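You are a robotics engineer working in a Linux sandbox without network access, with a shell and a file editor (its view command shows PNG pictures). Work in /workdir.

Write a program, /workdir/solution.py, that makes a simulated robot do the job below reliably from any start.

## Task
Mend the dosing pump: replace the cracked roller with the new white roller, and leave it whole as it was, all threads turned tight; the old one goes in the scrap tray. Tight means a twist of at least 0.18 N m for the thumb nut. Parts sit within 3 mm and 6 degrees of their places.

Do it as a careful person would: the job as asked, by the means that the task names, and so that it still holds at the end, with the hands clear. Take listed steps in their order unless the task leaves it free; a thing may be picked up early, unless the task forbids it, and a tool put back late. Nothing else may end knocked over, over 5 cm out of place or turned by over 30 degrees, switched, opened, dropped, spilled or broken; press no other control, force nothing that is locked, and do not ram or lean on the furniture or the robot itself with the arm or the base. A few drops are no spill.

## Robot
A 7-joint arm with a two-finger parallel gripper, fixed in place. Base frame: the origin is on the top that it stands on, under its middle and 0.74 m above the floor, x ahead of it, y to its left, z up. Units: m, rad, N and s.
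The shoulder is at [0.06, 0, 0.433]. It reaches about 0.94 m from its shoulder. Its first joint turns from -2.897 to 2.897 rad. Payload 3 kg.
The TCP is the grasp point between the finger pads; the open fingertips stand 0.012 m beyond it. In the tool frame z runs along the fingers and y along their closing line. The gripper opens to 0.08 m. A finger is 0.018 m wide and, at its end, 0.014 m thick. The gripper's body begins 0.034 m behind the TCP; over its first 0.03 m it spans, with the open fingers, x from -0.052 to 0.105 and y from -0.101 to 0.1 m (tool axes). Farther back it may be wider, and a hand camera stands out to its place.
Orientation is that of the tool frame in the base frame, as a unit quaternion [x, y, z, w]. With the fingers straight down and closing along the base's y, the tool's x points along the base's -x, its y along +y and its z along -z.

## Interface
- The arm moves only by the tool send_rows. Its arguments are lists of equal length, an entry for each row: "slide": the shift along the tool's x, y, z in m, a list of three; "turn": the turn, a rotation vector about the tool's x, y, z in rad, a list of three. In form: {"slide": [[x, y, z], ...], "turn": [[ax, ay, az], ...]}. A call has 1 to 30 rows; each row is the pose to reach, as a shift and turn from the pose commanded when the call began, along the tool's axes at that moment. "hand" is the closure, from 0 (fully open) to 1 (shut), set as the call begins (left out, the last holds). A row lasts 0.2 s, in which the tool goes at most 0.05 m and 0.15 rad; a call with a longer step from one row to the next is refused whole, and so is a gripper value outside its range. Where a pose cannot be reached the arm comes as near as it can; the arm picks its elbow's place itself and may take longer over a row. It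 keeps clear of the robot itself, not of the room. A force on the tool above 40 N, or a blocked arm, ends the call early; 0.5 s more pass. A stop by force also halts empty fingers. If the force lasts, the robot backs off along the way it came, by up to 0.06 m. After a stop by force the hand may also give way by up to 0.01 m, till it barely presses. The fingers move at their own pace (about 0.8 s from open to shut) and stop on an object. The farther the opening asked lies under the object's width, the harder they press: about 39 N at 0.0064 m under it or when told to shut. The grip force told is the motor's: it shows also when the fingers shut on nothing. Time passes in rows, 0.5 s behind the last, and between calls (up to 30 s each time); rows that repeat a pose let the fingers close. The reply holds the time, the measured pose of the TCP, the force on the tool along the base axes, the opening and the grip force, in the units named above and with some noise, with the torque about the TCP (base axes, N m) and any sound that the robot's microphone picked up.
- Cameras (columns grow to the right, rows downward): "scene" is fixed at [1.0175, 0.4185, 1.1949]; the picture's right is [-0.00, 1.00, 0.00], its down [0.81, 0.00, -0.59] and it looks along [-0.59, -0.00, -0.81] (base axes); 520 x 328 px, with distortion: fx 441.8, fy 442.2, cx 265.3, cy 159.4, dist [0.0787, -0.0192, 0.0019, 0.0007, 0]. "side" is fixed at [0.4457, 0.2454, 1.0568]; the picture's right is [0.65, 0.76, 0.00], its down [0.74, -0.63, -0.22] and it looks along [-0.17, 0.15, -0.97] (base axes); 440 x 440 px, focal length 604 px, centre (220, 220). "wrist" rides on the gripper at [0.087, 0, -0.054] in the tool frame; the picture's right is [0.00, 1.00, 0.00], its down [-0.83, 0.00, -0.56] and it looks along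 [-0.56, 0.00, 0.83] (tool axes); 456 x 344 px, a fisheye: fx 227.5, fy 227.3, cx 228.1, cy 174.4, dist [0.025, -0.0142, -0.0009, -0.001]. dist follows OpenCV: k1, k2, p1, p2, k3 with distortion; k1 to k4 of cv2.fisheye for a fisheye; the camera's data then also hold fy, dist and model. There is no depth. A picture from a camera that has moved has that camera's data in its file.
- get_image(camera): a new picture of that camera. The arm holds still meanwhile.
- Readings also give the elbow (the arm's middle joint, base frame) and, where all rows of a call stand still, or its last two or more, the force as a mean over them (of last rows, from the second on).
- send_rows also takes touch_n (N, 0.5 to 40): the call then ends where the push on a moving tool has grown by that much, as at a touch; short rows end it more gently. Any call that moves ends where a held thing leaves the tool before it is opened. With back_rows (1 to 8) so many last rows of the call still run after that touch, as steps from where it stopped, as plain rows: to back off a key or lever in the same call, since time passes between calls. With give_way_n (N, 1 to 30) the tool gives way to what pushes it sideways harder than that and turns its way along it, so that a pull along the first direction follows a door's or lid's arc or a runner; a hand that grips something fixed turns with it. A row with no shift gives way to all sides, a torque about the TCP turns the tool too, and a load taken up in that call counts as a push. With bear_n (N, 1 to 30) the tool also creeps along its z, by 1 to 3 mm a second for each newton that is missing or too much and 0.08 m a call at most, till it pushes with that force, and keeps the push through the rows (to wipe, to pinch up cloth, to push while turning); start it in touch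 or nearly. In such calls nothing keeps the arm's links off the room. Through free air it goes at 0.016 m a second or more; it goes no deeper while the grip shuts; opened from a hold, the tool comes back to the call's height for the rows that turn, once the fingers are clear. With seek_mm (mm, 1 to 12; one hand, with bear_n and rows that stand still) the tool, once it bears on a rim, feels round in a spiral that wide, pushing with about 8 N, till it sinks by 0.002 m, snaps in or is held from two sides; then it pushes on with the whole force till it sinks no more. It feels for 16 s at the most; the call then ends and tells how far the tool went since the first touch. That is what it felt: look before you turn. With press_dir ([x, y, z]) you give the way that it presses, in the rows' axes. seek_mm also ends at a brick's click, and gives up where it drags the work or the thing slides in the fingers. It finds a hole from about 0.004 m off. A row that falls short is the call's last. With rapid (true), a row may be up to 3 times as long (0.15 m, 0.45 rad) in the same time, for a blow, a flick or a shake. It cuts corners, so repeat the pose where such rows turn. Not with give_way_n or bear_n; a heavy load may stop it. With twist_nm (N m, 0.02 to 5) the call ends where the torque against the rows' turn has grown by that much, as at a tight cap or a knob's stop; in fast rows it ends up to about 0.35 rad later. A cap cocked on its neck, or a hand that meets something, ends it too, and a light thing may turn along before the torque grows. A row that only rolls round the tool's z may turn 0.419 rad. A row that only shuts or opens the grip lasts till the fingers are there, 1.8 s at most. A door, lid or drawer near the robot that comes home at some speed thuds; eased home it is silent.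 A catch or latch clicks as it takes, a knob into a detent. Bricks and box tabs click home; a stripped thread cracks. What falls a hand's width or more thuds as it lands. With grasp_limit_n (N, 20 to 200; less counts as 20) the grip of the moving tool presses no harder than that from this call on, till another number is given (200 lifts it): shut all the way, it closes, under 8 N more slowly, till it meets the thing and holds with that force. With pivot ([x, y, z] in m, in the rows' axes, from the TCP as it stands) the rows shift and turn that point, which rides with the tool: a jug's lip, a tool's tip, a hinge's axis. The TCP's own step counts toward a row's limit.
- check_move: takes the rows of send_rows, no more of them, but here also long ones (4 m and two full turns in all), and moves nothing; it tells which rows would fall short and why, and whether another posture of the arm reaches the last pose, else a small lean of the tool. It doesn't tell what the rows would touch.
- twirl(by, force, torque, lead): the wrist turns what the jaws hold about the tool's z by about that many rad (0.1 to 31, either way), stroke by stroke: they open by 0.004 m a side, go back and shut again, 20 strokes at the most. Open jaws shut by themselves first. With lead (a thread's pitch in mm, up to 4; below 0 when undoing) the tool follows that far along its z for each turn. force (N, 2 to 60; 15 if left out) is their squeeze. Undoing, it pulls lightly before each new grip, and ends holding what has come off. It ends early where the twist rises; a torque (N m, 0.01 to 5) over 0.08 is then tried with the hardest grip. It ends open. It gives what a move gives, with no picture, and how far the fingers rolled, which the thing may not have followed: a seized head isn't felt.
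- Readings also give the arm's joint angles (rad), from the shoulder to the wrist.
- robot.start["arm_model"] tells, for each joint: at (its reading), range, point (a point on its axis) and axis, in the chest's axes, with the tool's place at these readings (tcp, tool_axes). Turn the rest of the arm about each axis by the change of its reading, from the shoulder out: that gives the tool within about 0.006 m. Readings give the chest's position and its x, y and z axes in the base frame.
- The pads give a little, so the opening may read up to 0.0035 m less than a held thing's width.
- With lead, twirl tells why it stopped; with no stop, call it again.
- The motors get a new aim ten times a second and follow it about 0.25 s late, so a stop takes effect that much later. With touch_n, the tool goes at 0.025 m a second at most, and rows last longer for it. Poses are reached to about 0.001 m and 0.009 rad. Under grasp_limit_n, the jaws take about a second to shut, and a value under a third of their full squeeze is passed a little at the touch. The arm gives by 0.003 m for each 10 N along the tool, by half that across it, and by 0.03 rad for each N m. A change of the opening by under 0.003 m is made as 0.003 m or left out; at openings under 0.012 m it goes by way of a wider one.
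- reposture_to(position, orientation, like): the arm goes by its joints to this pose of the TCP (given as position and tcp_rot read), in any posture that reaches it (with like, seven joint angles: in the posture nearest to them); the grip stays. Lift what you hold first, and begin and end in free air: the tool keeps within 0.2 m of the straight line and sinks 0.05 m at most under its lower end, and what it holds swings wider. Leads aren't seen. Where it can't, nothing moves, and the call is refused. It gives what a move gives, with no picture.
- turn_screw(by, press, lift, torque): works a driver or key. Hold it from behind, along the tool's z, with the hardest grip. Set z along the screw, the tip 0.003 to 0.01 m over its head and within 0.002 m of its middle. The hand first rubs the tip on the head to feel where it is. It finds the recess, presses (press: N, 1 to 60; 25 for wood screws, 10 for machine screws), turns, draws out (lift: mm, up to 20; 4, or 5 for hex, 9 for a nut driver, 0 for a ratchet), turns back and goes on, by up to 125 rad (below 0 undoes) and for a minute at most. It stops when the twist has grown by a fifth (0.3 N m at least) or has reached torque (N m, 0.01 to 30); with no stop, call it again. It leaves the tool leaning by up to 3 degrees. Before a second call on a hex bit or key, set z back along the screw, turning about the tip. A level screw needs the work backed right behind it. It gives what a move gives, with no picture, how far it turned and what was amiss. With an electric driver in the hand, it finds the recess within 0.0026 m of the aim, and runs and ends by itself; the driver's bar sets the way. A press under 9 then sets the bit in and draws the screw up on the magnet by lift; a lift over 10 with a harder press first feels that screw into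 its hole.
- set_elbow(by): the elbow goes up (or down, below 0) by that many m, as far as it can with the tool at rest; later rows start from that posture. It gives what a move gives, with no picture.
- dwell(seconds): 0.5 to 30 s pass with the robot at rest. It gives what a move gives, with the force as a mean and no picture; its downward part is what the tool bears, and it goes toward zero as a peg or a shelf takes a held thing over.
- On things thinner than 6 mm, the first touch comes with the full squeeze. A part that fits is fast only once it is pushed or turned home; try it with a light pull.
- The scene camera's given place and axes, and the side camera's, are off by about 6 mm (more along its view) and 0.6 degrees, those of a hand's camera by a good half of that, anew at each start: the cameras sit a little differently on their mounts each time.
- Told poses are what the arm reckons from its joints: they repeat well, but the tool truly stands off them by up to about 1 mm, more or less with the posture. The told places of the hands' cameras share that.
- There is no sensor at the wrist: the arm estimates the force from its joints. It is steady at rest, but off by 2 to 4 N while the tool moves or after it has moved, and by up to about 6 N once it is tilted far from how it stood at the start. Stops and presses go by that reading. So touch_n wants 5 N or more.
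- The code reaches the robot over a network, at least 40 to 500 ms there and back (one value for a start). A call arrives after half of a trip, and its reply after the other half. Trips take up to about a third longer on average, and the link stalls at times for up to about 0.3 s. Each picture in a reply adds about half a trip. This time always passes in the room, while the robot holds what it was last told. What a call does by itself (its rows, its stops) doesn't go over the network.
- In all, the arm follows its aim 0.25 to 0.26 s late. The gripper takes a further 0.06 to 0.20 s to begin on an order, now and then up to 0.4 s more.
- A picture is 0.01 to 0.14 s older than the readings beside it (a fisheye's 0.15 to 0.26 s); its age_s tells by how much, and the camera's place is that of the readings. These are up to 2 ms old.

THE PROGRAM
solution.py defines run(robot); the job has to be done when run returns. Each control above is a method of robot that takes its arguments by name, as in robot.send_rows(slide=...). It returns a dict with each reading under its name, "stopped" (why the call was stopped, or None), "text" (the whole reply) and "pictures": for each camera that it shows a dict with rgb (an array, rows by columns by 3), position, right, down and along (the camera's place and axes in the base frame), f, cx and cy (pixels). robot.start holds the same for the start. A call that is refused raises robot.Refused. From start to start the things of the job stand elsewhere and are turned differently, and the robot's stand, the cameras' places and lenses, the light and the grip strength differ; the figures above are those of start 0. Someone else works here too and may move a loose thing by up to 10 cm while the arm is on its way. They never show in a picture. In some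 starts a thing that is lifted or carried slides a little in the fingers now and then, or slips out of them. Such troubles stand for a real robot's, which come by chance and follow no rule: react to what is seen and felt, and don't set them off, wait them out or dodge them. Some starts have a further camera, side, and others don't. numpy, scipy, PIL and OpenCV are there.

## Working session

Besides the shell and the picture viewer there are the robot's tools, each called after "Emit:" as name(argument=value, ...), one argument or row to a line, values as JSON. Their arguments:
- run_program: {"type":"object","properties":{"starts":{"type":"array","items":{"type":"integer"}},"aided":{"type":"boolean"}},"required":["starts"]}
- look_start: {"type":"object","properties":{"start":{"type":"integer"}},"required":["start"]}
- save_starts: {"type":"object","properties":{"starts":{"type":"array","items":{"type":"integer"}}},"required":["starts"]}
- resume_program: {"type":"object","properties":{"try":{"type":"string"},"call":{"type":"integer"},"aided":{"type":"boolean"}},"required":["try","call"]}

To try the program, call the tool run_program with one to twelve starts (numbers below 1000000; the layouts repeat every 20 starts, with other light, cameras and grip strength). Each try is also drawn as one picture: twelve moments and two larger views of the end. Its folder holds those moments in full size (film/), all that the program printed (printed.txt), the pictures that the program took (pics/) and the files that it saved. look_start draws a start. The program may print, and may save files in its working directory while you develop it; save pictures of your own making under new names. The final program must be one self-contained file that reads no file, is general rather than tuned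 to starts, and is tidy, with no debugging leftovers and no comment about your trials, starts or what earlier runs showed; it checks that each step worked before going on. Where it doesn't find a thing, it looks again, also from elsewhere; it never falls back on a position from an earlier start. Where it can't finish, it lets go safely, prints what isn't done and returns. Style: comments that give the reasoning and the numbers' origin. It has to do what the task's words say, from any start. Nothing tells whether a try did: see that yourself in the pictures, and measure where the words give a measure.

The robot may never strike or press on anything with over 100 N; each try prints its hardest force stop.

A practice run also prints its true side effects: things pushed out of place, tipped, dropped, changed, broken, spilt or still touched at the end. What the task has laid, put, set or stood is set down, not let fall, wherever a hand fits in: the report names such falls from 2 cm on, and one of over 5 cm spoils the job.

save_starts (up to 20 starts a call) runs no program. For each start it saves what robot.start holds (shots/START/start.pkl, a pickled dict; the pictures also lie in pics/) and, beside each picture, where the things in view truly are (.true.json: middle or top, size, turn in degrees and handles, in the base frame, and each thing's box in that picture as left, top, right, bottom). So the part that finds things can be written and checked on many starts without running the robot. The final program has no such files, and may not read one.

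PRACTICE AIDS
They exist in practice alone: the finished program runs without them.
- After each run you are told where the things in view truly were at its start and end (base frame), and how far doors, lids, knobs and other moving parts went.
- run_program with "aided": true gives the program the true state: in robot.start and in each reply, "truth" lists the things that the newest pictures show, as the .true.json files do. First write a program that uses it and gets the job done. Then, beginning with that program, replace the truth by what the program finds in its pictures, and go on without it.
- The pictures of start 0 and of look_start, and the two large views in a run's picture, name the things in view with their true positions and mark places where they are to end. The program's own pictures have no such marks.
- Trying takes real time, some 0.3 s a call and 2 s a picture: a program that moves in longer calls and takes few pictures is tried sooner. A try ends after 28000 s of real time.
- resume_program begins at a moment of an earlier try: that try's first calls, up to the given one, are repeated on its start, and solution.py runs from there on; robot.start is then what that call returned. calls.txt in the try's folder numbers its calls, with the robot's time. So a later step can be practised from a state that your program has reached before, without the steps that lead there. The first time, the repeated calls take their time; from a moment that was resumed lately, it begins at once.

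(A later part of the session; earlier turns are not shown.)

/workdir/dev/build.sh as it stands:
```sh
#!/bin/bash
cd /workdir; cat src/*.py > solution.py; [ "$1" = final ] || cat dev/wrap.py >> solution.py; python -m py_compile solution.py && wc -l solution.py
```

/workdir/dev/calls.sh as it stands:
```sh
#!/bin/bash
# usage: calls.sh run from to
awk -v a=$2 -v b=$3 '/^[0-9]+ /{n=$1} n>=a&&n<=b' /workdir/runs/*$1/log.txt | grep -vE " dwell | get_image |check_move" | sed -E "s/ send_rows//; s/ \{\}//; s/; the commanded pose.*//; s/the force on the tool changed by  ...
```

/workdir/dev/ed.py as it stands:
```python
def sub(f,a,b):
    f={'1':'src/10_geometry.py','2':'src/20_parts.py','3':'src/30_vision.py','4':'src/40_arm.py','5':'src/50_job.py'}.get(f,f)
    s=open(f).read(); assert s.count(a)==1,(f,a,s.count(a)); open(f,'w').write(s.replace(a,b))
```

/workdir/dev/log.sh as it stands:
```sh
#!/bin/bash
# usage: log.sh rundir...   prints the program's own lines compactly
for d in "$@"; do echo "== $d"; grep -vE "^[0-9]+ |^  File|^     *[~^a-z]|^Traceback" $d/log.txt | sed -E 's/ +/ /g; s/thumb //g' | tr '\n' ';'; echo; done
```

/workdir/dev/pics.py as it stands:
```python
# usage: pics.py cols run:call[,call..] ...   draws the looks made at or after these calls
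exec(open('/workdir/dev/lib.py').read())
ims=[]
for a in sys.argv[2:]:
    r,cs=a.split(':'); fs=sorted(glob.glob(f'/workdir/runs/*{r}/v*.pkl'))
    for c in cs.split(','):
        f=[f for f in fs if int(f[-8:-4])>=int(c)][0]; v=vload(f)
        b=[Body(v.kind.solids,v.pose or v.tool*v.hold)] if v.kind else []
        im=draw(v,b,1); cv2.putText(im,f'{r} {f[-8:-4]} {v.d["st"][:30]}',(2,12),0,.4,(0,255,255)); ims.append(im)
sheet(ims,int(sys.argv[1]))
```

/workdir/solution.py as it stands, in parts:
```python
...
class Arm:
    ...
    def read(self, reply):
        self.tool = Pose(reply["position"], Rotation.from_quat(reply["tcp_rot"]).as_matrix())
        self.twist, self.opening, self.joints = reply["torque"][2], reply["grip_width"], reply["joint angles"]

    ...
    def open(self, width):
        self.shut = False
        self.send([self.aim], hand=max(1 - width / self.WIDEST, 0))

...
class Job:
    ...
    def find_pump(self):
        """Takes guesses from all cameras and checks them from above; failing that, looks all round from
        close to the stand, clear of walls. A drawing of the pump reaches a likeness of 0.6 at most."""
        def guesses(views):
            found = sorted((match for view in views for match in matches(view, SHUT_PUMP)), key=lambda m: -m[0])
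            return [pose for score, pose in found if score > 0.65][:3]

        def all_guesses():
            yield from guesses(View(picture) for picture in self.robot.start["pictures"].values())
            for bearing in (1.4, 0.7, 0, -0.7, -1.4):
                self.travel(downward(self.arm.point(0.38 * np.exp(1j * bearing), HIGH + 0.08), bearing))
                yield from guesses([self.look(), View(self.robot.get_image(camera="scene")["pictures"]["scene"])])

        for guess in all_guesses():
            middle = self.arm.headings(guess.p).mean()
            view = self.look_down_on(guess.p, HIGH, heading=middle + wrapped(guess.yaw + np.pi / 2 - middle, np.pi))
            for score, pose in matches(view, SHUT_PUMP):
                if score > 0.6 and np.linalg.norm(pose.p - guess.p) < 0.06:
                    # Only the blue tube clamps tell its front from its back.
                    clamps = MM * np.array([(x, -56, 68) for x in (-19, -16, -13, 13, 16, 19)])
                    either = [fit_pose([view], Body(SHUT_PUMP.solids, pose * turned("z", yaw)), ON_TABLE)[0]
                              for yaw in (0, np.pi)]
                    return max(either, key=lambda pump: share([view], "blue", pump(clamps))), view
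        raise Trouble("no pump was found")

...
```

Emit:
run_program(
  starts=[11,17,19],
  aided=true,
)

```text
start 11: the program ran to its end; ended at 68 s after 31 calls; force stops 0; side effects: none; picture: runs/043_start11/film.png
truly, at the start (base frame, m): white roller middle [0.579, -0.227, 0.073], turned -45.0 degrees; white roller middle [0.539, -0.238, 0.073], turned -45.0 degrees; white roller middle [0.662, -0.322, 0.013], turned 91.0 degrees; roller spider middle [0.567, -0.239, 0.095], turned -45.0 degrees; pump cover middle [0.562, -0.244, 0.098], turned -45.0 degrees; thumb nut middle [0.516, -0.197, 0.119], turned -45.0 degrees; thumb nut middle [0.609, -0.29, 0.119], turned -45.0 degrees; cracked roller middle [0.568, -0.267, 0.073], turned -45.0 degrees; scrap tray top [0.767, -0.485, 0.004], turned -18.0 degrees; pump leaflet middle [0.765, -0.127, 0.133], turned -44.0 degrees
truly, at the end (base frame, m): white roller middle [0.579, -0.227, 0.073], turned -45.0 degrees; white roller middle [0.539, -0.238, 0.073], turned -45.0 degrees; white roller middle [0.662, -0.322, 0.013], turned 91.0 degrees; roller spider middle [0.567, -0.239, 0.095], turned -45.0 degrees; pump cover middle [0.562, -0.244, 0.098], turned -45.0 degrees; thumb nut middle [0.516, -0.197, 0.119], turned -45.0 degrees; thumb nut middle [0.609, -0.29, 0.119], turned -45.0 degrees; cracked roller middle [0.568, -0.267, 0.073], turned -45.0 degrees; scrap tray top [0.767, -0.485, 0.004], turned -18.0 degrees; pump leaflet middle [0.765, -0.127, 0.133], turned -44.0 degrees; scrap tray middle [0.767, -0.485, 0.011], turned -18.0 degrees
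returned 31 calls, cpu 8 | Stopped after the survey [ 0.56 -0.24  0.  ] -44.9153227738753 True

start 17: the program ran to its end; ended at 53 s after 30 calls; force stops 0; side effects: none; picture: runs/043_start17/film.png
truly, at the start (base frame, m): white roller middle [0.52, 0.299, 0.073], turned 0.0 degrees; white roller middle [0.499, 0.263, 0.073], turned 0.0 degrees; white roller middle [0.37, 0.254, 0.013], turned 73.0 degrees; roller spider middle [0.52, 0.281, 0.095], turned 0.0 degrees; pump cover middle [0.52, 0.275, 0.098], turned 0.0 degrees; thumb nut middle [0.454, 0.275, 0.119], turned 0.0 degrees; thumb nut middle [0.586, 0.275, 0.119], turned 0.0 degrees; cracked roller middle [0.541, 0.263, 0.073], turned 0.0 degrees; scrap tray top [0.67, 0.096, 0.004], turned -92.0 degrees
truly, at the end (base frame, m): white roller middle [0.52, 0.299, 0.073], turned 0.0 degrees; white roller middle [0.499, 0.263, 0.073], turned 0.0 degrees; white roller middle [0.37, 0.254, 0.013], turned 73.0 degrees; roller spider middle [0.52, 0.281, 0.095], turned 0.0 degrees; pump cover middle [0.52, 0.275, 0.098], turned 0.0 degrees; thumb nut middle [0.454, 0.275, 0.119], turned 0.0 degrees; thumb nut middle [0.586, 0.275, 0.119], turned 0.0 degrees; cracked roller middle [0.541, 0.263, 0.073], turned 0.0 degrees; scrap tray top [0.67, 0.096, 0.004], turned -92.0 degrees; pump leaflet middle [0.394, 0.479, 0.133], turned 9.0 degrees; scrap tray middle [0.67, 0.096, 0.011], turned -92.0 degrees
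returned 30 calls, cpu 7 | Stopped after the survey [ 0.52  0.27 -0.  ] 0.09077692015012466 True

start 19: the program ran to its end; ended at 53 s after 30 calls; force stops 0; side effects: none; picture: runs/043_start19/film.png
truly, at the start (base frame, m): white roller middle [0.402, -0.191, 0.073], turned -45.0 degrees; white roller middle [0.362, -0.202, 0.073], turned -45.0 degrees; white roller middle [0.368, -0.073, 0.013], turned -116.0 degrees; roller spider middle [0.39, -0.204, 0.095], turned -45.0 degrees; pump cover middle [0.385, -0.208, 0.098], turned -45.0 degrees; thumb nut middle [0.339, -0.162, 0.119], turned -45.0 degrees; thumb nut middle [0.432, -0.255, 0.119], turned -45.0 degrees; cracked roller middle [0.392, -0.232, 0.073], turned -45.0 degrees; scrap tray top [0.525, -0.37, 0.004], turned 129.0 degrees; scrap tray middle [0.525, -0.37, 0.011], turned 129.0 degrees
truly, at the end (base frame, m): white roller middle [0.402, -0.191, 0.073], turned -45.0 degrees; white roller middle [0.362, -0.202, 0.073], turned -45.0 degrees; white roller middle [0.368, -0.073, 0.013], turned -116.0 degrees; roller spider middle [0.39, -0.204, 0.095], turned -45.0 degrees; pump cover middle [0.385, -0.208, 0.098], turned -45.0 degrees; thumb nut middle [0.339, -0.162, 0.119], turned -45.0 degrees; thumb nut middle [0.432, -0.255, 0.119], turned -45.0 degrees; cracked roller middle [0.392, -0.232, 0.073], turned -45.0 degrees; scrap tray top [0.525, -0.37, 0.004], turned 129.0 degrees; pump leaflet middle [0.545, -0.042, 0.133], turned -49.0 degrees; scrap tray middle [0.525, -0.37, 0.011], turned 129.0 degrees
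returned 30 calls, cpu 8 | Stopped after the survey [ 0.39 -0.21 -0.  ] -44.93139031206822 True
```

```bash
cd /workdir && dev/build.sh && cp -r src dev/src_v6
```

```text
1445 solution.py
```

Emit:
run_program(
  starts=[2004,2005,2008,2009,2015,2018,2019,2022,2039,2043,2061,2088],
  aided=false,
)

```text
start 2004: the program ran to its end; ended at 927 s after 542 calls; force stops 0; side effects: none; picture: runs/044_start2004/film.png
truly, at the start (base frame, m): white roller middle [0.156, 0.438, 0.073], turned 45.0 degrees; white roller middle [0.167, 0.398, 0.073], turned 45.0 degrees; white roller middle [0.115, 0.532, 0.013], turned -166.0 degrees; roller spider middle [0.169, 0.425, 0.095], turned 45.0 degrees; pump cover middle [0.173, 0.421, 0.098], turned 45.0 degrees; thumb nut middle [0.127, 0.374, 0.119], turned 45.0 degrees; thumb nut middle [0.22, 0.467, 0.119], turned 45.0 degrees; cracked roller middle [0.197, 0.427, 0.073], turned 45.0 degrees; scrap tray top [0.434, 0.646, 0.004], turned -175.0 degrees; pump leaflet middle [-0.088, 0.601, 0.133], turned 41.0 degrees
truly, at the end (base frame, m): white roller middle [0.156, 0.438, 0.073], turned 45.0 degrees; white roller middle [0.167, 0.398, 0.073], turned 45.0 degrees; white roller middle [0.197, 0.427, 0.073], turned 145.0 degrees; roller spider middle [0.169, 0.426, 0.095], turned 45.0 degrees; pump cover middle [0.173, 0.421, 0.098], turned 45.0 degrees; thumb nut middle [0.127, 0.374, 0.119], turned 125.0 degrees; thumb nut middle [0.22, 0.467, 0.119], turned -48.0 degrees; cracked roller middle [0.435, 0.647, 0.017], turned -13.0 degrees; scrap tray top [0.434, 0.646, 0.004], turned -175.0 degrees; scrap tray middle [0.434, 0.646, 0.011], turned -175.0 degrees
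returned 542 calls, cpu 28 | put the new roller on: it isn't where it was. The pump is mended.

start 2005: the program ran to its end; ended at 1050 s after 554 calls; force stops 0; side effects: none; picture: runs/044_start2005/film.png
truly, at the start (base frame, m): white roller middle [0.121, 0.402, 0.073], turned 45.0 degrees; white roller middle [0.132, 0.362, 0.073], turned 45.0 degrees; white roller middle [0.185, 0.532, 0.013], turned 35.0 degrees; roller spider middle [0.134, 0.39, 0.095], turned 45.0 degrees; pump cover middle [0.138, 0.385, 0.098], turned 45.0 degrees; thumb nut middle [0.091, 0.339, 0.119], turned 45.0 degrees; thumb nut middle [0.185, 0.432, 0.119], turned 45.0 degrees; cracked roller middle [0.161, 0.392, 0.073], turned 45.0 degrees; scrap tray top [0.33, 0.443, 0.004], turned 130.0 degrees; pump leaflet middle [-0.011, 0.594, 0.133], turned 53.0 degrees
truly, at the end (base frame, m): white roller middle [0.121, 0.402, 0.073], turned 45.0 degrees; white roller middle [0.132, 0.362, 0.073], turned 45.0 degrees; white roller middle [0.161, 0.391, 0.073], turned 107.0 degrees; roller spider middle [0.134, 0.389, 0.095], turned 45.0 degrees; pump cover middle [0.138, 0.385, 0.098], turned 45.0 degrees; thumb nut middle [0.091, 0.339, 0.119], turned 120.0 degrees; thumb nut middle [0.185, 0.432, 0.119], turned 127.0 degrees; cracked roller middle [0.33, 0.443, 0.017], turned 40.0 degrees; scrap tray top [0.33, 0.443, 0.004], turned 130.0 degrees; scrap tray middle [0.33, 0.443, 0.011], turned 130.0 degrees; pump leaflet middle [-0.011, 0.594, 0.133], turned 53.0 degrees
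returned 554 calls, cpu 28 | put the cover on: it isn't where it was. put the cover on: it isn't where it was. The pump is mended.

start 2008: the program ran to its end; ended at 961 s after 579 calls; force stops 0; side effects: none; picture: runs/044_start2008/film.png
truly, at the start (base frame, m): white roller middle [0.262, 0.473, 0.073], turned 45.0 degrees; white roller middle [0.273, 0.433, 0.073], turned 45.0 degrees; white roller middle [0.247, 0.556, 0.013], turned -83.0 degrees; roller spider middle [0.275, 0.46, 0.095], turned 45.0 degrees; pump cover middle [0.279, 0.456, 0.098], turned 45.0 degrees; thumb nut middle [0.233, 0.409, 0.119], turned 45.0 degrees; thumb nut middle [0.326, 0.503, 0.119], turned 45.0 degrees; cracked roller middle [0.303, 0.462, 0.073], turned 45.0 degrees; scrap tray top [0.5, 0.638, 0.004], turned 8.0 degrees; pump leaflet middle [0.047, 0.614, 0.133], turned 30.0 degrees
truly, at the end (base frame, m): white roller middle [0.262, 0.473, 0.073], turned 45.0 degrees; white roller middle [0.273, 0.433, 0.073], turned 45.0 degrees; white roller middle [0.303, 0.463, 0.073], turned -83.0 degrees; roller spider middle [0.275, 0.461, 0.095], turned 45.0 degrees; pump cover middle [0.28, 0.457, 0.098], turned 45.0 degrees; thumb nut middle [0.233, 0.409, 0.119], turned 115.0 degrees; thumb nut middle [0.326, 0.503, 0.119], turned -53.0 degrees; cracked roller middle [0.484, 0.637, 0.017], turned 63.0 degrees; scrap tray top [0.5, 0.638, 0.004], turned 8.0 degrees; scrap tray middle [0.5, 0.638, 0.011], turned 8.0 degrees
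returned 579 calls, cpu 31 | put the new roller on: it slipped out of the fingers. The pump is mended.

start 2009: the program ran to its end; ended at 976 s after 550 calls; force stops 0; side effects: none; picture: runs/044_start2009/film.png
truly, at the start (base frame, m): white roller middle [0.227, 0.438, 0.073], turned 45.0 degrees; white roller middle [0.238, 0.397, 0.073], turned 45.0 degrees; white roller middle [0.193, 0.504, 0.013], turned 111.0 degrees; roller spider middle [0.24, 0.425, 0.095], turned 45.0 degrees; pump cover middle [0.244, 0.421, 0.098], turned 45.0 degrees; thumb nut middle [0.197, 0.374, 0.119], turned 45.0 degrees; thumb nut middle [0.291, 0.467, 0.119], turned 45.0 degrees; cracked roller middle [0.267, 0.427, 0.073], turned 45.0 degrees; scrap tray top [0.485, 0.638, 0.004], turned 132.0 degrees; pump leaflet middle [0.065, 0.62, 0.133], turned 37.0 degrees
truly, at the end (base frame, m): white roller middle [0.227, 0.438, 0.073], turned 45.0 degrees; white roller middle [0.238, 0.398, 0.073], turned 45.0 degrees; white roller middle [0.267, 0.427, 0.073], turned 174.0 degrees; roller spider middle [0.239, 0.425, 0.095], turned 46.0 degrees; pump cover middle [0.244, 0.421, 0.098], turned 45.0 degrees; thumb nut middle [0.197, 0.374, 0.119], turned -60.0 degrees; thumb nut middle [0.291, 0.467, 0.119], turned -51.0 degrees; cracked roller middle [0.485, 0.638, 0.017], turned 42.0 degrees; scrap tray top [0.485, 0.638, 0.004], turned 132.0 degrees; scrap tray middle [0.485, 0.638, 0.011], turned 132.0 degrees; pump leaflet middle [0.065, 0.62, 0.133], turned 37.0 degrees
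returned 550 calls, cpu 29 | The pump is mended.

start 2015: the program ran to its end; ended at 947 s after 543 calls; force stops 0; side effects: none; picture: runs/044_start2015/film.png
truly, at the start (base frame, m): white roller middle [0.47, 0.299, 0.073], turned 0.0 degrees; white roller middle [0.449, 0.263, 0.073], turned 0.0 degrees; white roller middle [0.452, 0.359, 0.013], turned -8.0 degrees; roller spider middle [0.47, 0.281, 0.095], turned 0.0 degrees; pump cover middle [0.47, 0.275, 0.098], turned 0.0 degrees; thumb nut middle [0.404, 0.275, 0.119], turned 0.0 degrees; thumb nut middle [0.536, 0.275, 0.119], turned 0.0 degrees; cracked roller middle [0.491, 0.263, 0.073], turned 0.0 degrees; scrap tray top [0.522, 0.123, 0.004], turned 40.0 degrees; pump leaflet middle [0.558, 0.492, 0.133], turned -3.0 degrees
truly, at the end (base frame, m): white roller middle [0.47, 0.299, 0.073], turned 0.0 degrees; white roller middle [0.449, 0.263, 0.073], turned 0.0 degrees; white roller middle [0.491, 0.263, 0.073], turned 55.0 degrees; roller spider middle [0.471, 0.281, 0.095], turned 0.0 degrees; pump cover middle [0.47, 0.275, 0.098], turned 0.0 degrees; thumb nut middle [0.404, 0.275, 0.119], turned 70.0 degrees; thumb nut middle [0.536, 0.275, 0.119], turned -92.0 degrees; cracked roller middle [0.522, 0.123, 0.017], turned -51.0 degrees; scrap tray top [0.522, 0.123, 0.004], turned 40.0 degrees; scrap tray middle [0.522, 0.123, 0.011], turned 40.0 degrees; pump leaflet middle [0.558, 0.492, 0.133], turned -3.0 degrees
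returned 543 calls, cpu 28 | The pump is mended.

start 2018: the program ran to its end; ended at 1017 s after 546 calls; force stops 0; side effects: none; picture: runs/044_start2018/film.png
truly, at the start (base frame, m): white roller middle [0.192, 0.473, 0.073], turned 45.0 degrees; white roller middle [0.202, 0.433, 0.073], turned 45.0 degrees; white roller middle [0.104, 0.522, 0.013], turned 69.0 degrees; roller spider middle [0.204, 0.46, 0.095], turned 45.0 degrees; pump cover middle [0.209, 0.456, 0.098], turned 45.0 degrees; thumb nut middle [0.162, 0.409, 0.119], turned 45.0 degrees; thumb nut middle [0.255, 0.503, 0.119], turned 45.0 degrees; cracked roller middle [0.232, 0.462, 0.073], turned 45.0 degrees; scrap tray top [0.315, 0.606, 0.004], turned -111.0 degrees; pump leaflet middle [0.03, 0.665, 0.133], turned 42.0 degrees
truly, at the end (base frame, m): white roller middle [0.192, 0.473, 0.073], turned 45.0 degrees; white roller middle [0.202, 0.433, 0.073], turned 45.0 degrees; white roller middle [0.232, 0.462, 0.073], turned 124.0 degrees; roller spider middle [0.204, 0.461, 0.095], turned 45.0 degrees; pump cover middle [0.209, 0.456, 0.098], turned 45.0 degrees; thumb nut middle [0.162, 0.409, 0.119], turned 124.0 degrees; thumb nut middle [0.255, 0.503, 0.119], turned -53.0 degrees; cracked roller middle [0.315, 0.606, 0.017], turned 33.0 degrees; scrap tray top [0.315, 0.606, 0.004], turned -111.0 degrees; scrap tray middle [0.315, 0.606, 0.011], turned -111.0 degrees; pump leaflet middle [0.03, 0.665, 0.133], turned 42.0 degrees
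returned 546 calls, cpu 27 | The pump is mended.

start 2019: the program ran to its end; ended at 1011 s after 547 calls; force stops 0; side effects: none; picture: runs/044_start2019/film.png
truly, at the start (base frame, m): white roller middle [0.402, -0.191, 0.073], turned -45.0 degrees; white roller middle [0.362, -0.202, 0.073], turned -45.0 degrees; white roller middle [0.368, -0.073, 0.013], turned -116.0 degrees; roller spider middle [0.39, -0.204, 0.095], turned -45.0 degrees; pump cover middle [0.385, -0.208, 0.098], turned -45.0 degrees; thumb nut middle [0.339, -0.162, 0.119], turned -45.0 degrees; thumb nut middle [0.432, -0.255, 0.119], turned -45.0 degrees; cracked roller middle [0.392, -0.232, 0.073], turned -45.0 degrees; scrap tray top [0.525, -0.37, 0.004], turned 129.0 degrees; pump leaflet middle [0.545, -0.042, 0.133], turned -49.0 degrees
truly, at the end (base frame, m): white roller middle [0.402, -0.191, 0.073], turned -45.0 degrees; white roller middle [0.362, -0.202, 0.073], turned -45.0 degrees; white roller middle [0.392, -0.231, 0.073], turned -81.0 degrees; roller spider middle [0.39, -0.204, 0.095], turned -45.0 degrees; pump cover middle [0.385, -0.209, 0.098], turned -45.0 degrees; thumb nut middle [0.339, -0.162, 0.119], turned -151.0 degrees; thumb nut middle [0.432, -0.255, 0.119], turned -143.0 degrees; cracked roller middle [0.525, -0.37, 0.017], turned -96.0 degrees; scrap tray top [0.525, -0.37, 0.004], turned 129.0 degrees; scrap tray middle [0.525, -0.37, 0.011], turned 129.0 degrees; pump leaflet middle [0.545, -0.042, 0.133], turned -49.0 degrees
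returned 547 calls, cpu 31 | The pump is mended.

start 2022: the program ran to its end; ended at 1042 s after 544 calls; force stops 0; side effects: none; picture: runs/044_start2022/film.png
truly, at the start (base frame, m): white roller middle [0.227, 0.438, 0.073], turned 45.0 degrees; white roller middle [0.238, 0.398, 0.073], turned 45.0 degrees; white roller middle [0.327, 0.552, 0.013], turned -158.0 degrees; roller spider middle [0.24, 0.425, 0.095], turned 45.0 degrees; pump cover middle [0.244, 0.421, 0.098], turned 45.0 degrees; thumb nut middle [0.197, 0.374, 0.119], turned 45.0 degrees; thumb nut middle [0.291, 0.467, 0.119], turned 45.0 degrees; cracked roller middle [0.267, 0.427, 0.073], turned 45.0 degrees; scrap tray top [0.423, 0.377, 0.004], turned 2.0 degrees; scrap tray middle [0.423, 0.377, 0.011], turned 2.0 degrees; pump leaflet middle [0.023, 0.472, 0.133], turned 40.0 degrees
truly, at the end (base frame, m): white roller middle [0.227, 0.438, 0.073], turned 45.0 degrees; white roller middle [0.238, 0.398, 0.073], turned 45.0 degrees; white roller middle [0.267, 0.427, 0.073], turned -166.0 degrees; roller spider middle [0.239, 0.425, 0.095], turned 45.0 degrees; pump cover middle [0.244, 0.421, 0.098], turned 45.0 degrees; thumb nut middle [0.197, 0.374, 0.119], turned -59.0 degrees; thumb nut middle [0.291, 0.467, 0.119], turned -53.0 degrees; cracked roller middle [0.423, 0.377, 0.017], turned -11.0 degrees; scrap tray top [0.423, 0.377, 0.004], turned 2.0 degrees; scrap tray middle [0.423, 0.377, 0.011], turned 2.0 degrees; pump leaflet middle [0.023, 0.472, 0.133], turned 40.0 degrees
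returned 544 calls, cpu 26 | put the spider on: it isn't where it was. The pump is mended.

start 2039: the program ran to its end; ended at 1046 s after 553 calls; force stops 0; side effects: none; picture: runs/044_start2039/film.png
truly, at the start (base frame, m): white roller middle [0.402, -0.191, 0.073], turned -45.0 degrees; white roller middle [0.362, -0.202, 0.073], turned -45.0 degrees; white roller middle [0.368, -0.073, 0.013], turned -116.0 degrees; roller spider middle [0.39, -0.204, 0.095], turned -45.0 degrees; pump cover middle [0.385, -0.208, 0.098], turned -45.0 degrees; thumb nut middle [0.339, -0.162, 0.119], turned -45.0 degrees; thumb nut middle [0.432, -0.255, 0.119], turned -45.0 degrees; cracked roller middle [0.392, -0.232, 0.073], turned -45.0 degrees; scrap tray top [0.525, -0.37, 0.004], turned 129.0 degrees; pump leaflet middle [0.545, -0.042, 0.133], turned -49.0 degrees
truly, at the end (base frame, m): white roller middle [0.402, -0.191, 0.073], turned -45.0 degrees; white roller middle [0.362, -0.202, 0.073], turned -45.0 degrees; white roller middle [0.392, -0.232, 0.073], turned -71.0 degrees; roller spider middle [0.39, -0.204, 0.095], turned -45.0 degrees; pump cover middle [0.386, -0.209, 0.098], turned -45.0 degrees; thumb nut middle [0.339, -0.162, 0.119], turned -149.0 degrees; thumb nut middle [0.432, -0.255, 0.119], turned -142.0 degrees; cracked roller middle [0.525, -0.371, 0.017], turned -96.0 degrees; scrap tray top [0.525, -0.37, 0.004], turned 129.0 degrees; scrap tray middle [0.525, -0.37, 0.011], turned 129.0 degrees; pump leaflet middle [0.545, -0.042, 0.133], turned -49.0 degrees
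returned 553 calls, cpu 31 | The pump is mended.

start 2043: the program ran to its end; ended at 1072 s after 567 calls; force stops 0; side effects: none; picture: runs/044_start2043/film.png
truly, at the start (base frame, m): white roller middle [0.156, 0.579, 0.073], turned 45.0 degrees; white roller middle [0.167, 0.539, 0.073], turned 45.0 degrees; white roller middle [0.272, 0.744, 0.013], turned 174.0 degrees; roller spider middle [0.169, 0.566, 0.095], turned 45.0 degrees; pump cover middle [0.173, 0.562, 0.098], turned 45.0 degrees; thumb nut middle [0.127, 0.515, 0.119], turned 45.0 degrees; thumb nut middle [0.22, 0.609, 0.119], turned 45.0 degrees; cracked roller middle [0.197, 0.568, 0.073], turned 45.0 degrees; scrap tray top [0.412, 0.65, 0.004], turned -15.0 degrees
truly, at the end (base frame, m): white roller middle [0.156, 0.579, 0.073], turned 45.0 degrees; white roller middle [0.167, 0.539, 0.073], turned 45.0 degrees; white roller middle [0.197, 0.569, 0.073], turned -131.0 degrees; roller spider middle [0.17, 0.567, 0.095], turned 45.0 degrees; pump cover middle [0.174, 0.562, 0.098], turned 45.0 degrees; thumb nut middle [0.127, 0.515, 0.119], turned 115.0 degrees; thumb nut middle [0.22, 0.609, 0.119], turned 134.0 degrees; cracked roller middle [0.412, 0.651, 0.017], turned -32.0 degrees; scrap tray top [0.412, 0.65, 0.004], turned -15.0 degrees; scrap tray middle [0.412, 0.65, 0.011], turned -15.0 degrees
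returned 567 calls, cpu 28 | put the cover on: it isn't where it was. The pump is mended.

start 2061: the program ran to its end; ended at 917 s after 537 calls; force stops 0; side effects: none; picture: runs/044_start2061/film.png
truly, at the start (base frame, m): white roller middle [0.262, 0.544, 0.073], turned 45.0 degrees; white roller middle [0.273, 0.504, 0.073], turned 45.0 degrees; white roller middle [0.411, 0.491, 0.013], turned -153.0 degrees; roller spider middle [0.275, 0.531, 0.095], turned 45.0 degrees; pump cover middle [0.279, 0.527, 0.098], turned 45.0 degrees; thumb nut middle [0.233, 0.48, 0.119], turned 45.0 degrees; thumb nut middle [0.326, 0.573, 0.119], turned 45.0 degrees; cracked roller middle [0.303, 0.533, 0.073], turned 45.0 degrees; scrap tray top [0.391, 0.707, 0.004], turned -43.0 degrees
truly, at the end (base frame, m): white roller middle [0.262, 0.544, 0.073], turned 45.0 degrees; white roller middle [0.273, 0.504, 0.073], turned 45.0 degrees; white roller middle [0.303, 0.533, 0.073], turned -99.0 degrees; roller spider middle [0.276, 0.531, 0.095], turned 45.0 degrees; pump cover middle [0.28, 0.527, 0.098], turned 45.0 degrees; thumb nut middle [0.233, 0.48, 0.119], turned -48.0 degrees; thumb nut middle [0.326, 0.573, 0.119], turned -48.0 degrees; cracked roller middle [0.385, 0.7, 0.017], turned 73.0 degrees; scrap tray top [0.391, 0.707, 0.004], turned -43.0 degrees; scrap tray middle [0.391, 0.707, 0.011], turned -43.0 degrees; pump leaflet middle [0.047, 0.726, 0.133], turned 41.0 degrees
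returned 537 calls, cpu 25 | put the spider on: it isn't where it was. The pump is mended.

start 2088: the program ran to its end; ended at 1019 s after 572 calls; force stops 0; side effects: none; picture: runs/044_start2088/film.png
truly, at the start (base frame, m): white roller middle [0.262, 0.473, 0.073], turned 45.0 degrees; white roller middle [0.273, 0.433, 0.073], turned 45.0 degrees; white roller middle [0.247, 0.556, 0.013], turned -83.0 degrees; roller spider middle [0.275, 0.46, 0.095], turned 45.0 degrees; pump cover middle [0.279, 0.456, 0.098], turned 45.0 degrees; thumb nut middle [0.233, 0.409, 0.119], turned 45.0 degrees; thumb nut middle [0.326, 0.503, 0.119], turned 45.0 degrees; cracked roller middle [0.303, 0.462, 0.073], turned 45.0 degrees; scrap tray top [0.5, 0.638, 0.004], turned 8.0 degrees; pump leaflet middle [0.047, 0.614, 0.133], turned 30.0 degrees
truly, at the end (base frame, m): white roller middle [0.262, 0.473, 0.073], turned 45.0 degrees; white roller middle [0.273, 0.433, 0.073], turned 45.0 degrees; white roller middle [0.303, 0.462, 0.073], turned -2.0 degrees; roller spider middle [0.276, 0.461, 0.095], turned 45.0 degrees; pump cover middle [0.28, 0.457, 0.098], turned 44.0 degrees; thumb nut middle [0.233, 0.409, 0.119], turned -47.0 degrees; thumb nut middle [0.326, 0.503, 0.119], turned 132.0 degrees; cracked roller middle [0.484, 0.636, 0.017], turned 63.0 degrees; scrap tray top [0.5, 0.638, 0.004], turned 8.0 degrees; scrap tray middle [0.5, 0.638, 0.011], turned 8.0 degrees
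returned 572 calls, cpu 36 | take the left thumb nut off: it slipped out of the fingers. screw the right thumb nut on tight: it isn't where it was. The pump is mended.
```

```bash
cd /workdir; grep -lE "leant|stops so far" runs/044*/log.txt; grep -c straighten runs/044*/log.txt | cut -d: -f2 | tr '\n' ' '; echo; for r in 039_start1008 044_start2088 044_start2008; do echo $r; n=$(grep "left the tool" runs/$r/log.txt | cut -d' ' -f1); sh dev/calls.sh $r $((n-5)) $n 190 | grep -v "^ "; done; python dev/stats.py slip 039 044 | cut -c1-220; sh dev/log.sh runs/044_start2005 | grep -oE "FOUND cover on the table; take.*cover in the pump"; grep -h "heard" runs/044*/log.txt runs/039*/log.txt | sed -E 's/ send_rows.*heard/ heard/' | cut -c1-100
```

```text
1 0 1 0 0 0 1 0 1 0 0 2 
039_start1008
101 park>look_down_on>travel>move n=22 p=[0.3797,0.3562,0.0815] j7=-1.78 F=[-1.1,0.1,-0.1] T=[-0.13,-0.15,0.1] w=0.0261 g=34.1 
104 park>set_down>travel>move n=7 p=[0.3777,0.3566,0.0341] j7=-1.792 F=[-0.4,1.2,-0.2] T=[-0.23,-0.07,0.05] w=0.0261 g=33.6 
105 park>set_down>feel n=28 {touch_n: 6} p=[0.3781,0.3572,0.0284] j7=-1.791 F=[0.2,0.0,2.1] T=[-0.01,0.11,0.12] w=0.0 g=26.4 stopped in row 8: the held thing left the tool
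While trying to take the left thumb nut off: it slipped out of the fingers.
044_start2088
100 park>look_down_on>travel>move n=22 p=[0.3795,0.3566,0.0813] j7=-1.822 F=[-1.1,0.9,0.7] T=[-0.02,0.03,-0.02] w=0.0262 g=33.4 
103 park>set_down>travel>move n=7 p=[0.3796,0.3575,0.0347] j7=-1.826 F=[-0.3,-0.1,-0.2] T=[0.08,-0.09,0.01] w=0.0262 g=32.9 
104 park>set_down>feel n=29 {touch_n: 6} p=[0.379,0.3571,0.0283] j7=-1.827 F=[-0.9,0.6,3.3] T=[-0.06,0.06,0.01] w=0.0 g=25.7 stopped in row 8: the held thing left the tool
While trying to take the left thumb nut off: it slipped out of the fingers.
044_start2008
285 take>home_in n=5 p=[0.3345,0.5974,0.0485] j7=-0.792 F=[-0.1,0.0,-1.4] T=[0.07,0.03,0.04] w=0.0313 g=0.0 
286 take>feel n=12 {touch_n: 8} p=[0.3349,0.5977,0.0258] j7=-0.791 F=[-0.2,1.1,-0.8] T=[-0.02,-0.03,-0.04] w=0.0313 g=0.0 
287 take>grip n=1 {hand: 1.0,lim: 36} p=[0.3349,0.5977,0.0259] j7=-0.791 F=[-0.1,1.1,-0.7] T=[-0.01,0.01,-0.04] w=0.0189 g=37.8 
288 lift>feel n=8 {touch_n: 28} p=[0.3344,0.5976,0.062] j7=-0.785 F=[-0.8,0.1,-0.3] T=[0.0,-0.01,0.0] w=0.0189 g=37.5 
290 install>slip_on>travel>move n=22 p=[0.3268,0.5622,0.164] j7=-1.098 F=[-0.4,-0.1,-0.7] T=[0.06,0.15,-0.01] w=0.0 g=27.6 heard: thud | stopped in row 8: the held thing left the tool
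While trying to put the new roller on: it slipped out of the fingers.
039_start1008 105 park>set_down>feel n=28 row 8 w 0.0261 since lift start 14.8 from [-65.7    0.08 169.5 ] at [  -0.2 -139.8   28.4] prev g 33.6
044_start2008 290 install>slip_on>travel>move n=22 row 8 w 0.0189 since lift start 4.8 from [138.6   60.55  62.  ] at [108.19  40.91 164.  ] prev g 37.5
044_start2088 104 park>set_down>feel n=29 row 8 w 0.0262 since lift start 14.7 from [-66.31  -0.26 169.9 ] at [   0.09 -140.54   28.3 ] prev g 32.9
FOUND cover on the table; take [-0.7, 3.9]; fill 0.00;While trying to put the cover on: it isn't where it was.; FOUND cover on the table; take [-0.3, 0.1]; fill 0.50;While trying to put the cover on: it isn't where it was.; FOUND cover on the table; take [0.1, 0.5]; fill 0.52; held [-0.1, 0.2, 1.5, -0.4]; slip_on True; fill 0.85; FOUND cover in the pump
290 install>slip_on>travel>move heard: thud | stopped in row 8: the held thing left the tool; the co
```

```bash
cd /workdir && python dev/stats.py slip 01 022 03 | cut -c1-190; for d in runs/0*; do n=${d##*start}; if [ $((n%20)) = 8 ] && [ -f $d/log.txt ]; then echo -n "$d "; grep -m1 "park>set_down>feel" $d/log.txt | sed -E 's/send_rows.* p=/p=/; s/j7.* w=/w=/' | cut -c1-130; fi; done
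```

```text
013_start28 188 park>travel>move n=13 row 13 w 0.0291 since lift start 6.1 from [  0.23  -0.11 162.8 ] at [ 140.32 -179.76   98.8 ] prev g 38.5
016_start33 203 park>look_down_on>travel>move n=13 row 11 w 0.0288 since lift start 5.6 from [  0.02   0.19 163.5 ] at [ 240.36 -110.85  198.3 ] prev g 41.0
016_start34 644 unscrew>screw n=10 row 8 w 0.0258 since lift start 155.2 from [-66.11  -0.38 168.6 ] at [ 56.12  19.14 134.3 ] prev g 38.1
016_start39 202 park>set_down>travel>move n=10 row 5 w 0.029 since lift start 9.8 from [ -0.97   0.2  162.2 ] at [ 220.76 -200.14  160.6 ] prev g 36.9
017_start26 187 ce_moves>locate>look_down_on>travel>move n=8 row 1 w 0.0265 since lift start 15.1 from [ 65.68  -0.43 168.8 ] at [ 39.98 -90.16 160.6 ] prev g 33.9
017_start26 333 install>slip_on>travel>move n=22 row 5 w 0.0289 since lift start 5.6 from [ 328.78 -240.39   95.  ] at [ 324.89 -235.93  199.4 ] prev g 44.3
022_start227 444 fasten>install>slip_on>travel>move n=23 row 9 w 0.0264 since lift start 5.4 from [  -0.09 -140.89   52.4 ] at [-16.57 -94.1  158.  ] prev g 45.2
022_start239 194 lift>feel n=8 row 8 w 0.0264 since lift start 44.8 from [ 65.37  -0.38 170.5 ] at [ -0.46  -0.06 159.2 ] prev g 32.2
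022_start249 272 install>park>look_down_on>travel>move n=12 row 12 w 0.0193 since lift start 6.0 from [22.87 95.3  61.9 ] at [140.32 110.05 160.  ] prev g 41.1
030_start39 205 _run>stand_up>set_down>travel>move n=18 row 16 w 0.026 since lift start 7.2 from [  33.87 -208.21   52.8 ] at [ -12.23 -200.42   52.8 ] prev g 37.0
032_start249 30 _run>install>park>set_down>travel>move n=18 row 16 w 0.0308 since lift start 14.1 from [30.5  91.62 52.2 ] at [  22.49 -276.92   81.8 ] prev g 31.6
039_start1008 105 park>set_down>feel n=28 row 8 w 0.0261 since lift start 14.8 from [-65.7    0.08 169.5 ] at [  -0.2 -139.8   28.4] prev g 33.6
runs/013_start28 101 park>set_down>feel p=[0.3784, 0.3582, 0.0163] w=0.0257 g=39.2 stopped in row 11: the force on the tool changed by as much as w
runs/015_start28 107 park>set_down>feel p=[0.3778, 0.3578, 0.0166] w=0.0257 g=38.9 stopped in row 19: the force on the tool changed by as much as w
runs/017_start48 109 park>set_down>feel p=[0.3786, 0.3575, 0.0159] w=0.0264 g=33.8 stopped in row 22: the force on the tool changed by as much as w
runs/018_start68 106 park>set_down>feel p=[0.3784, 0.3577, 0.0161] w=0.0263 g=34.1 stops so far: 1, the hardest at 40 N | stopped in row 20: the fo
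runs/039_start1008 105 park>set_down>feel p=[0.3781, 0.3572, 0.0284] w=0.0 g=26.4 stopped in row 8: the held thing left the tool; the commanded pose 
runs/044_start2008 107 park>set_down>feel p=[0.3783, 0.3575, 0.0171] w=0.0262 g=36.9 stopped in row 21: the force on the tool changed by as much as w
runs/044_start2088 104 park>set_down>feel p=[0.379, 0.3571, 0.0283] w=0.0 g=25.7 stopped in row 8: the held thing left the tool; the commanded pose i
```

```bash
cd /workdir && python dev/pics.py 2 044_start2088:102,109 && python - <<'E'
exec(open('dev/ed.py').read())
sub('5','''clear of walls. A drawing of the pump reaches a likeness of 0.6 at most."""''','''clear of walls. Look-alikes, such as its drawings, stay under a likeness of 0.6."""''')
E
dev/build.sh final; awk 'length>120' solution.py; grep -n -E "open\(|pickle|truth|import " solution.py | grep -v "arm.open\|def open"; python - <<'E'
import ast,re
s=open('/workdir/solution.py').read(); t=ast.parse(s)
names=[n.name for n in ast.walk(t) if isinstance(n,(ast.FunctionDef,ast.ClassDef))]+[x.id for n in t.body if isinstance(n,ast.Assign) for g in n.targets for x in ast.walk(g) if isinstance(x,ast.Name)]
print('unused:',[n for n in set(names) if len(re.findall(r'\b'+n+r'\b',s))<2])
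E
md5sum solution.py
```

```text
1389 solution.py
13:from collections import namedtuple
14:from contextlib import suppress
15:from functools import cached_property, partial
17:import cv2
18:import numpy as np
19:from scipy.spatial.transform import Rotation
unused: ['__call__', '__mul__']
58fcf6b61ed70184c3d1690902ef1156  solution.py
```

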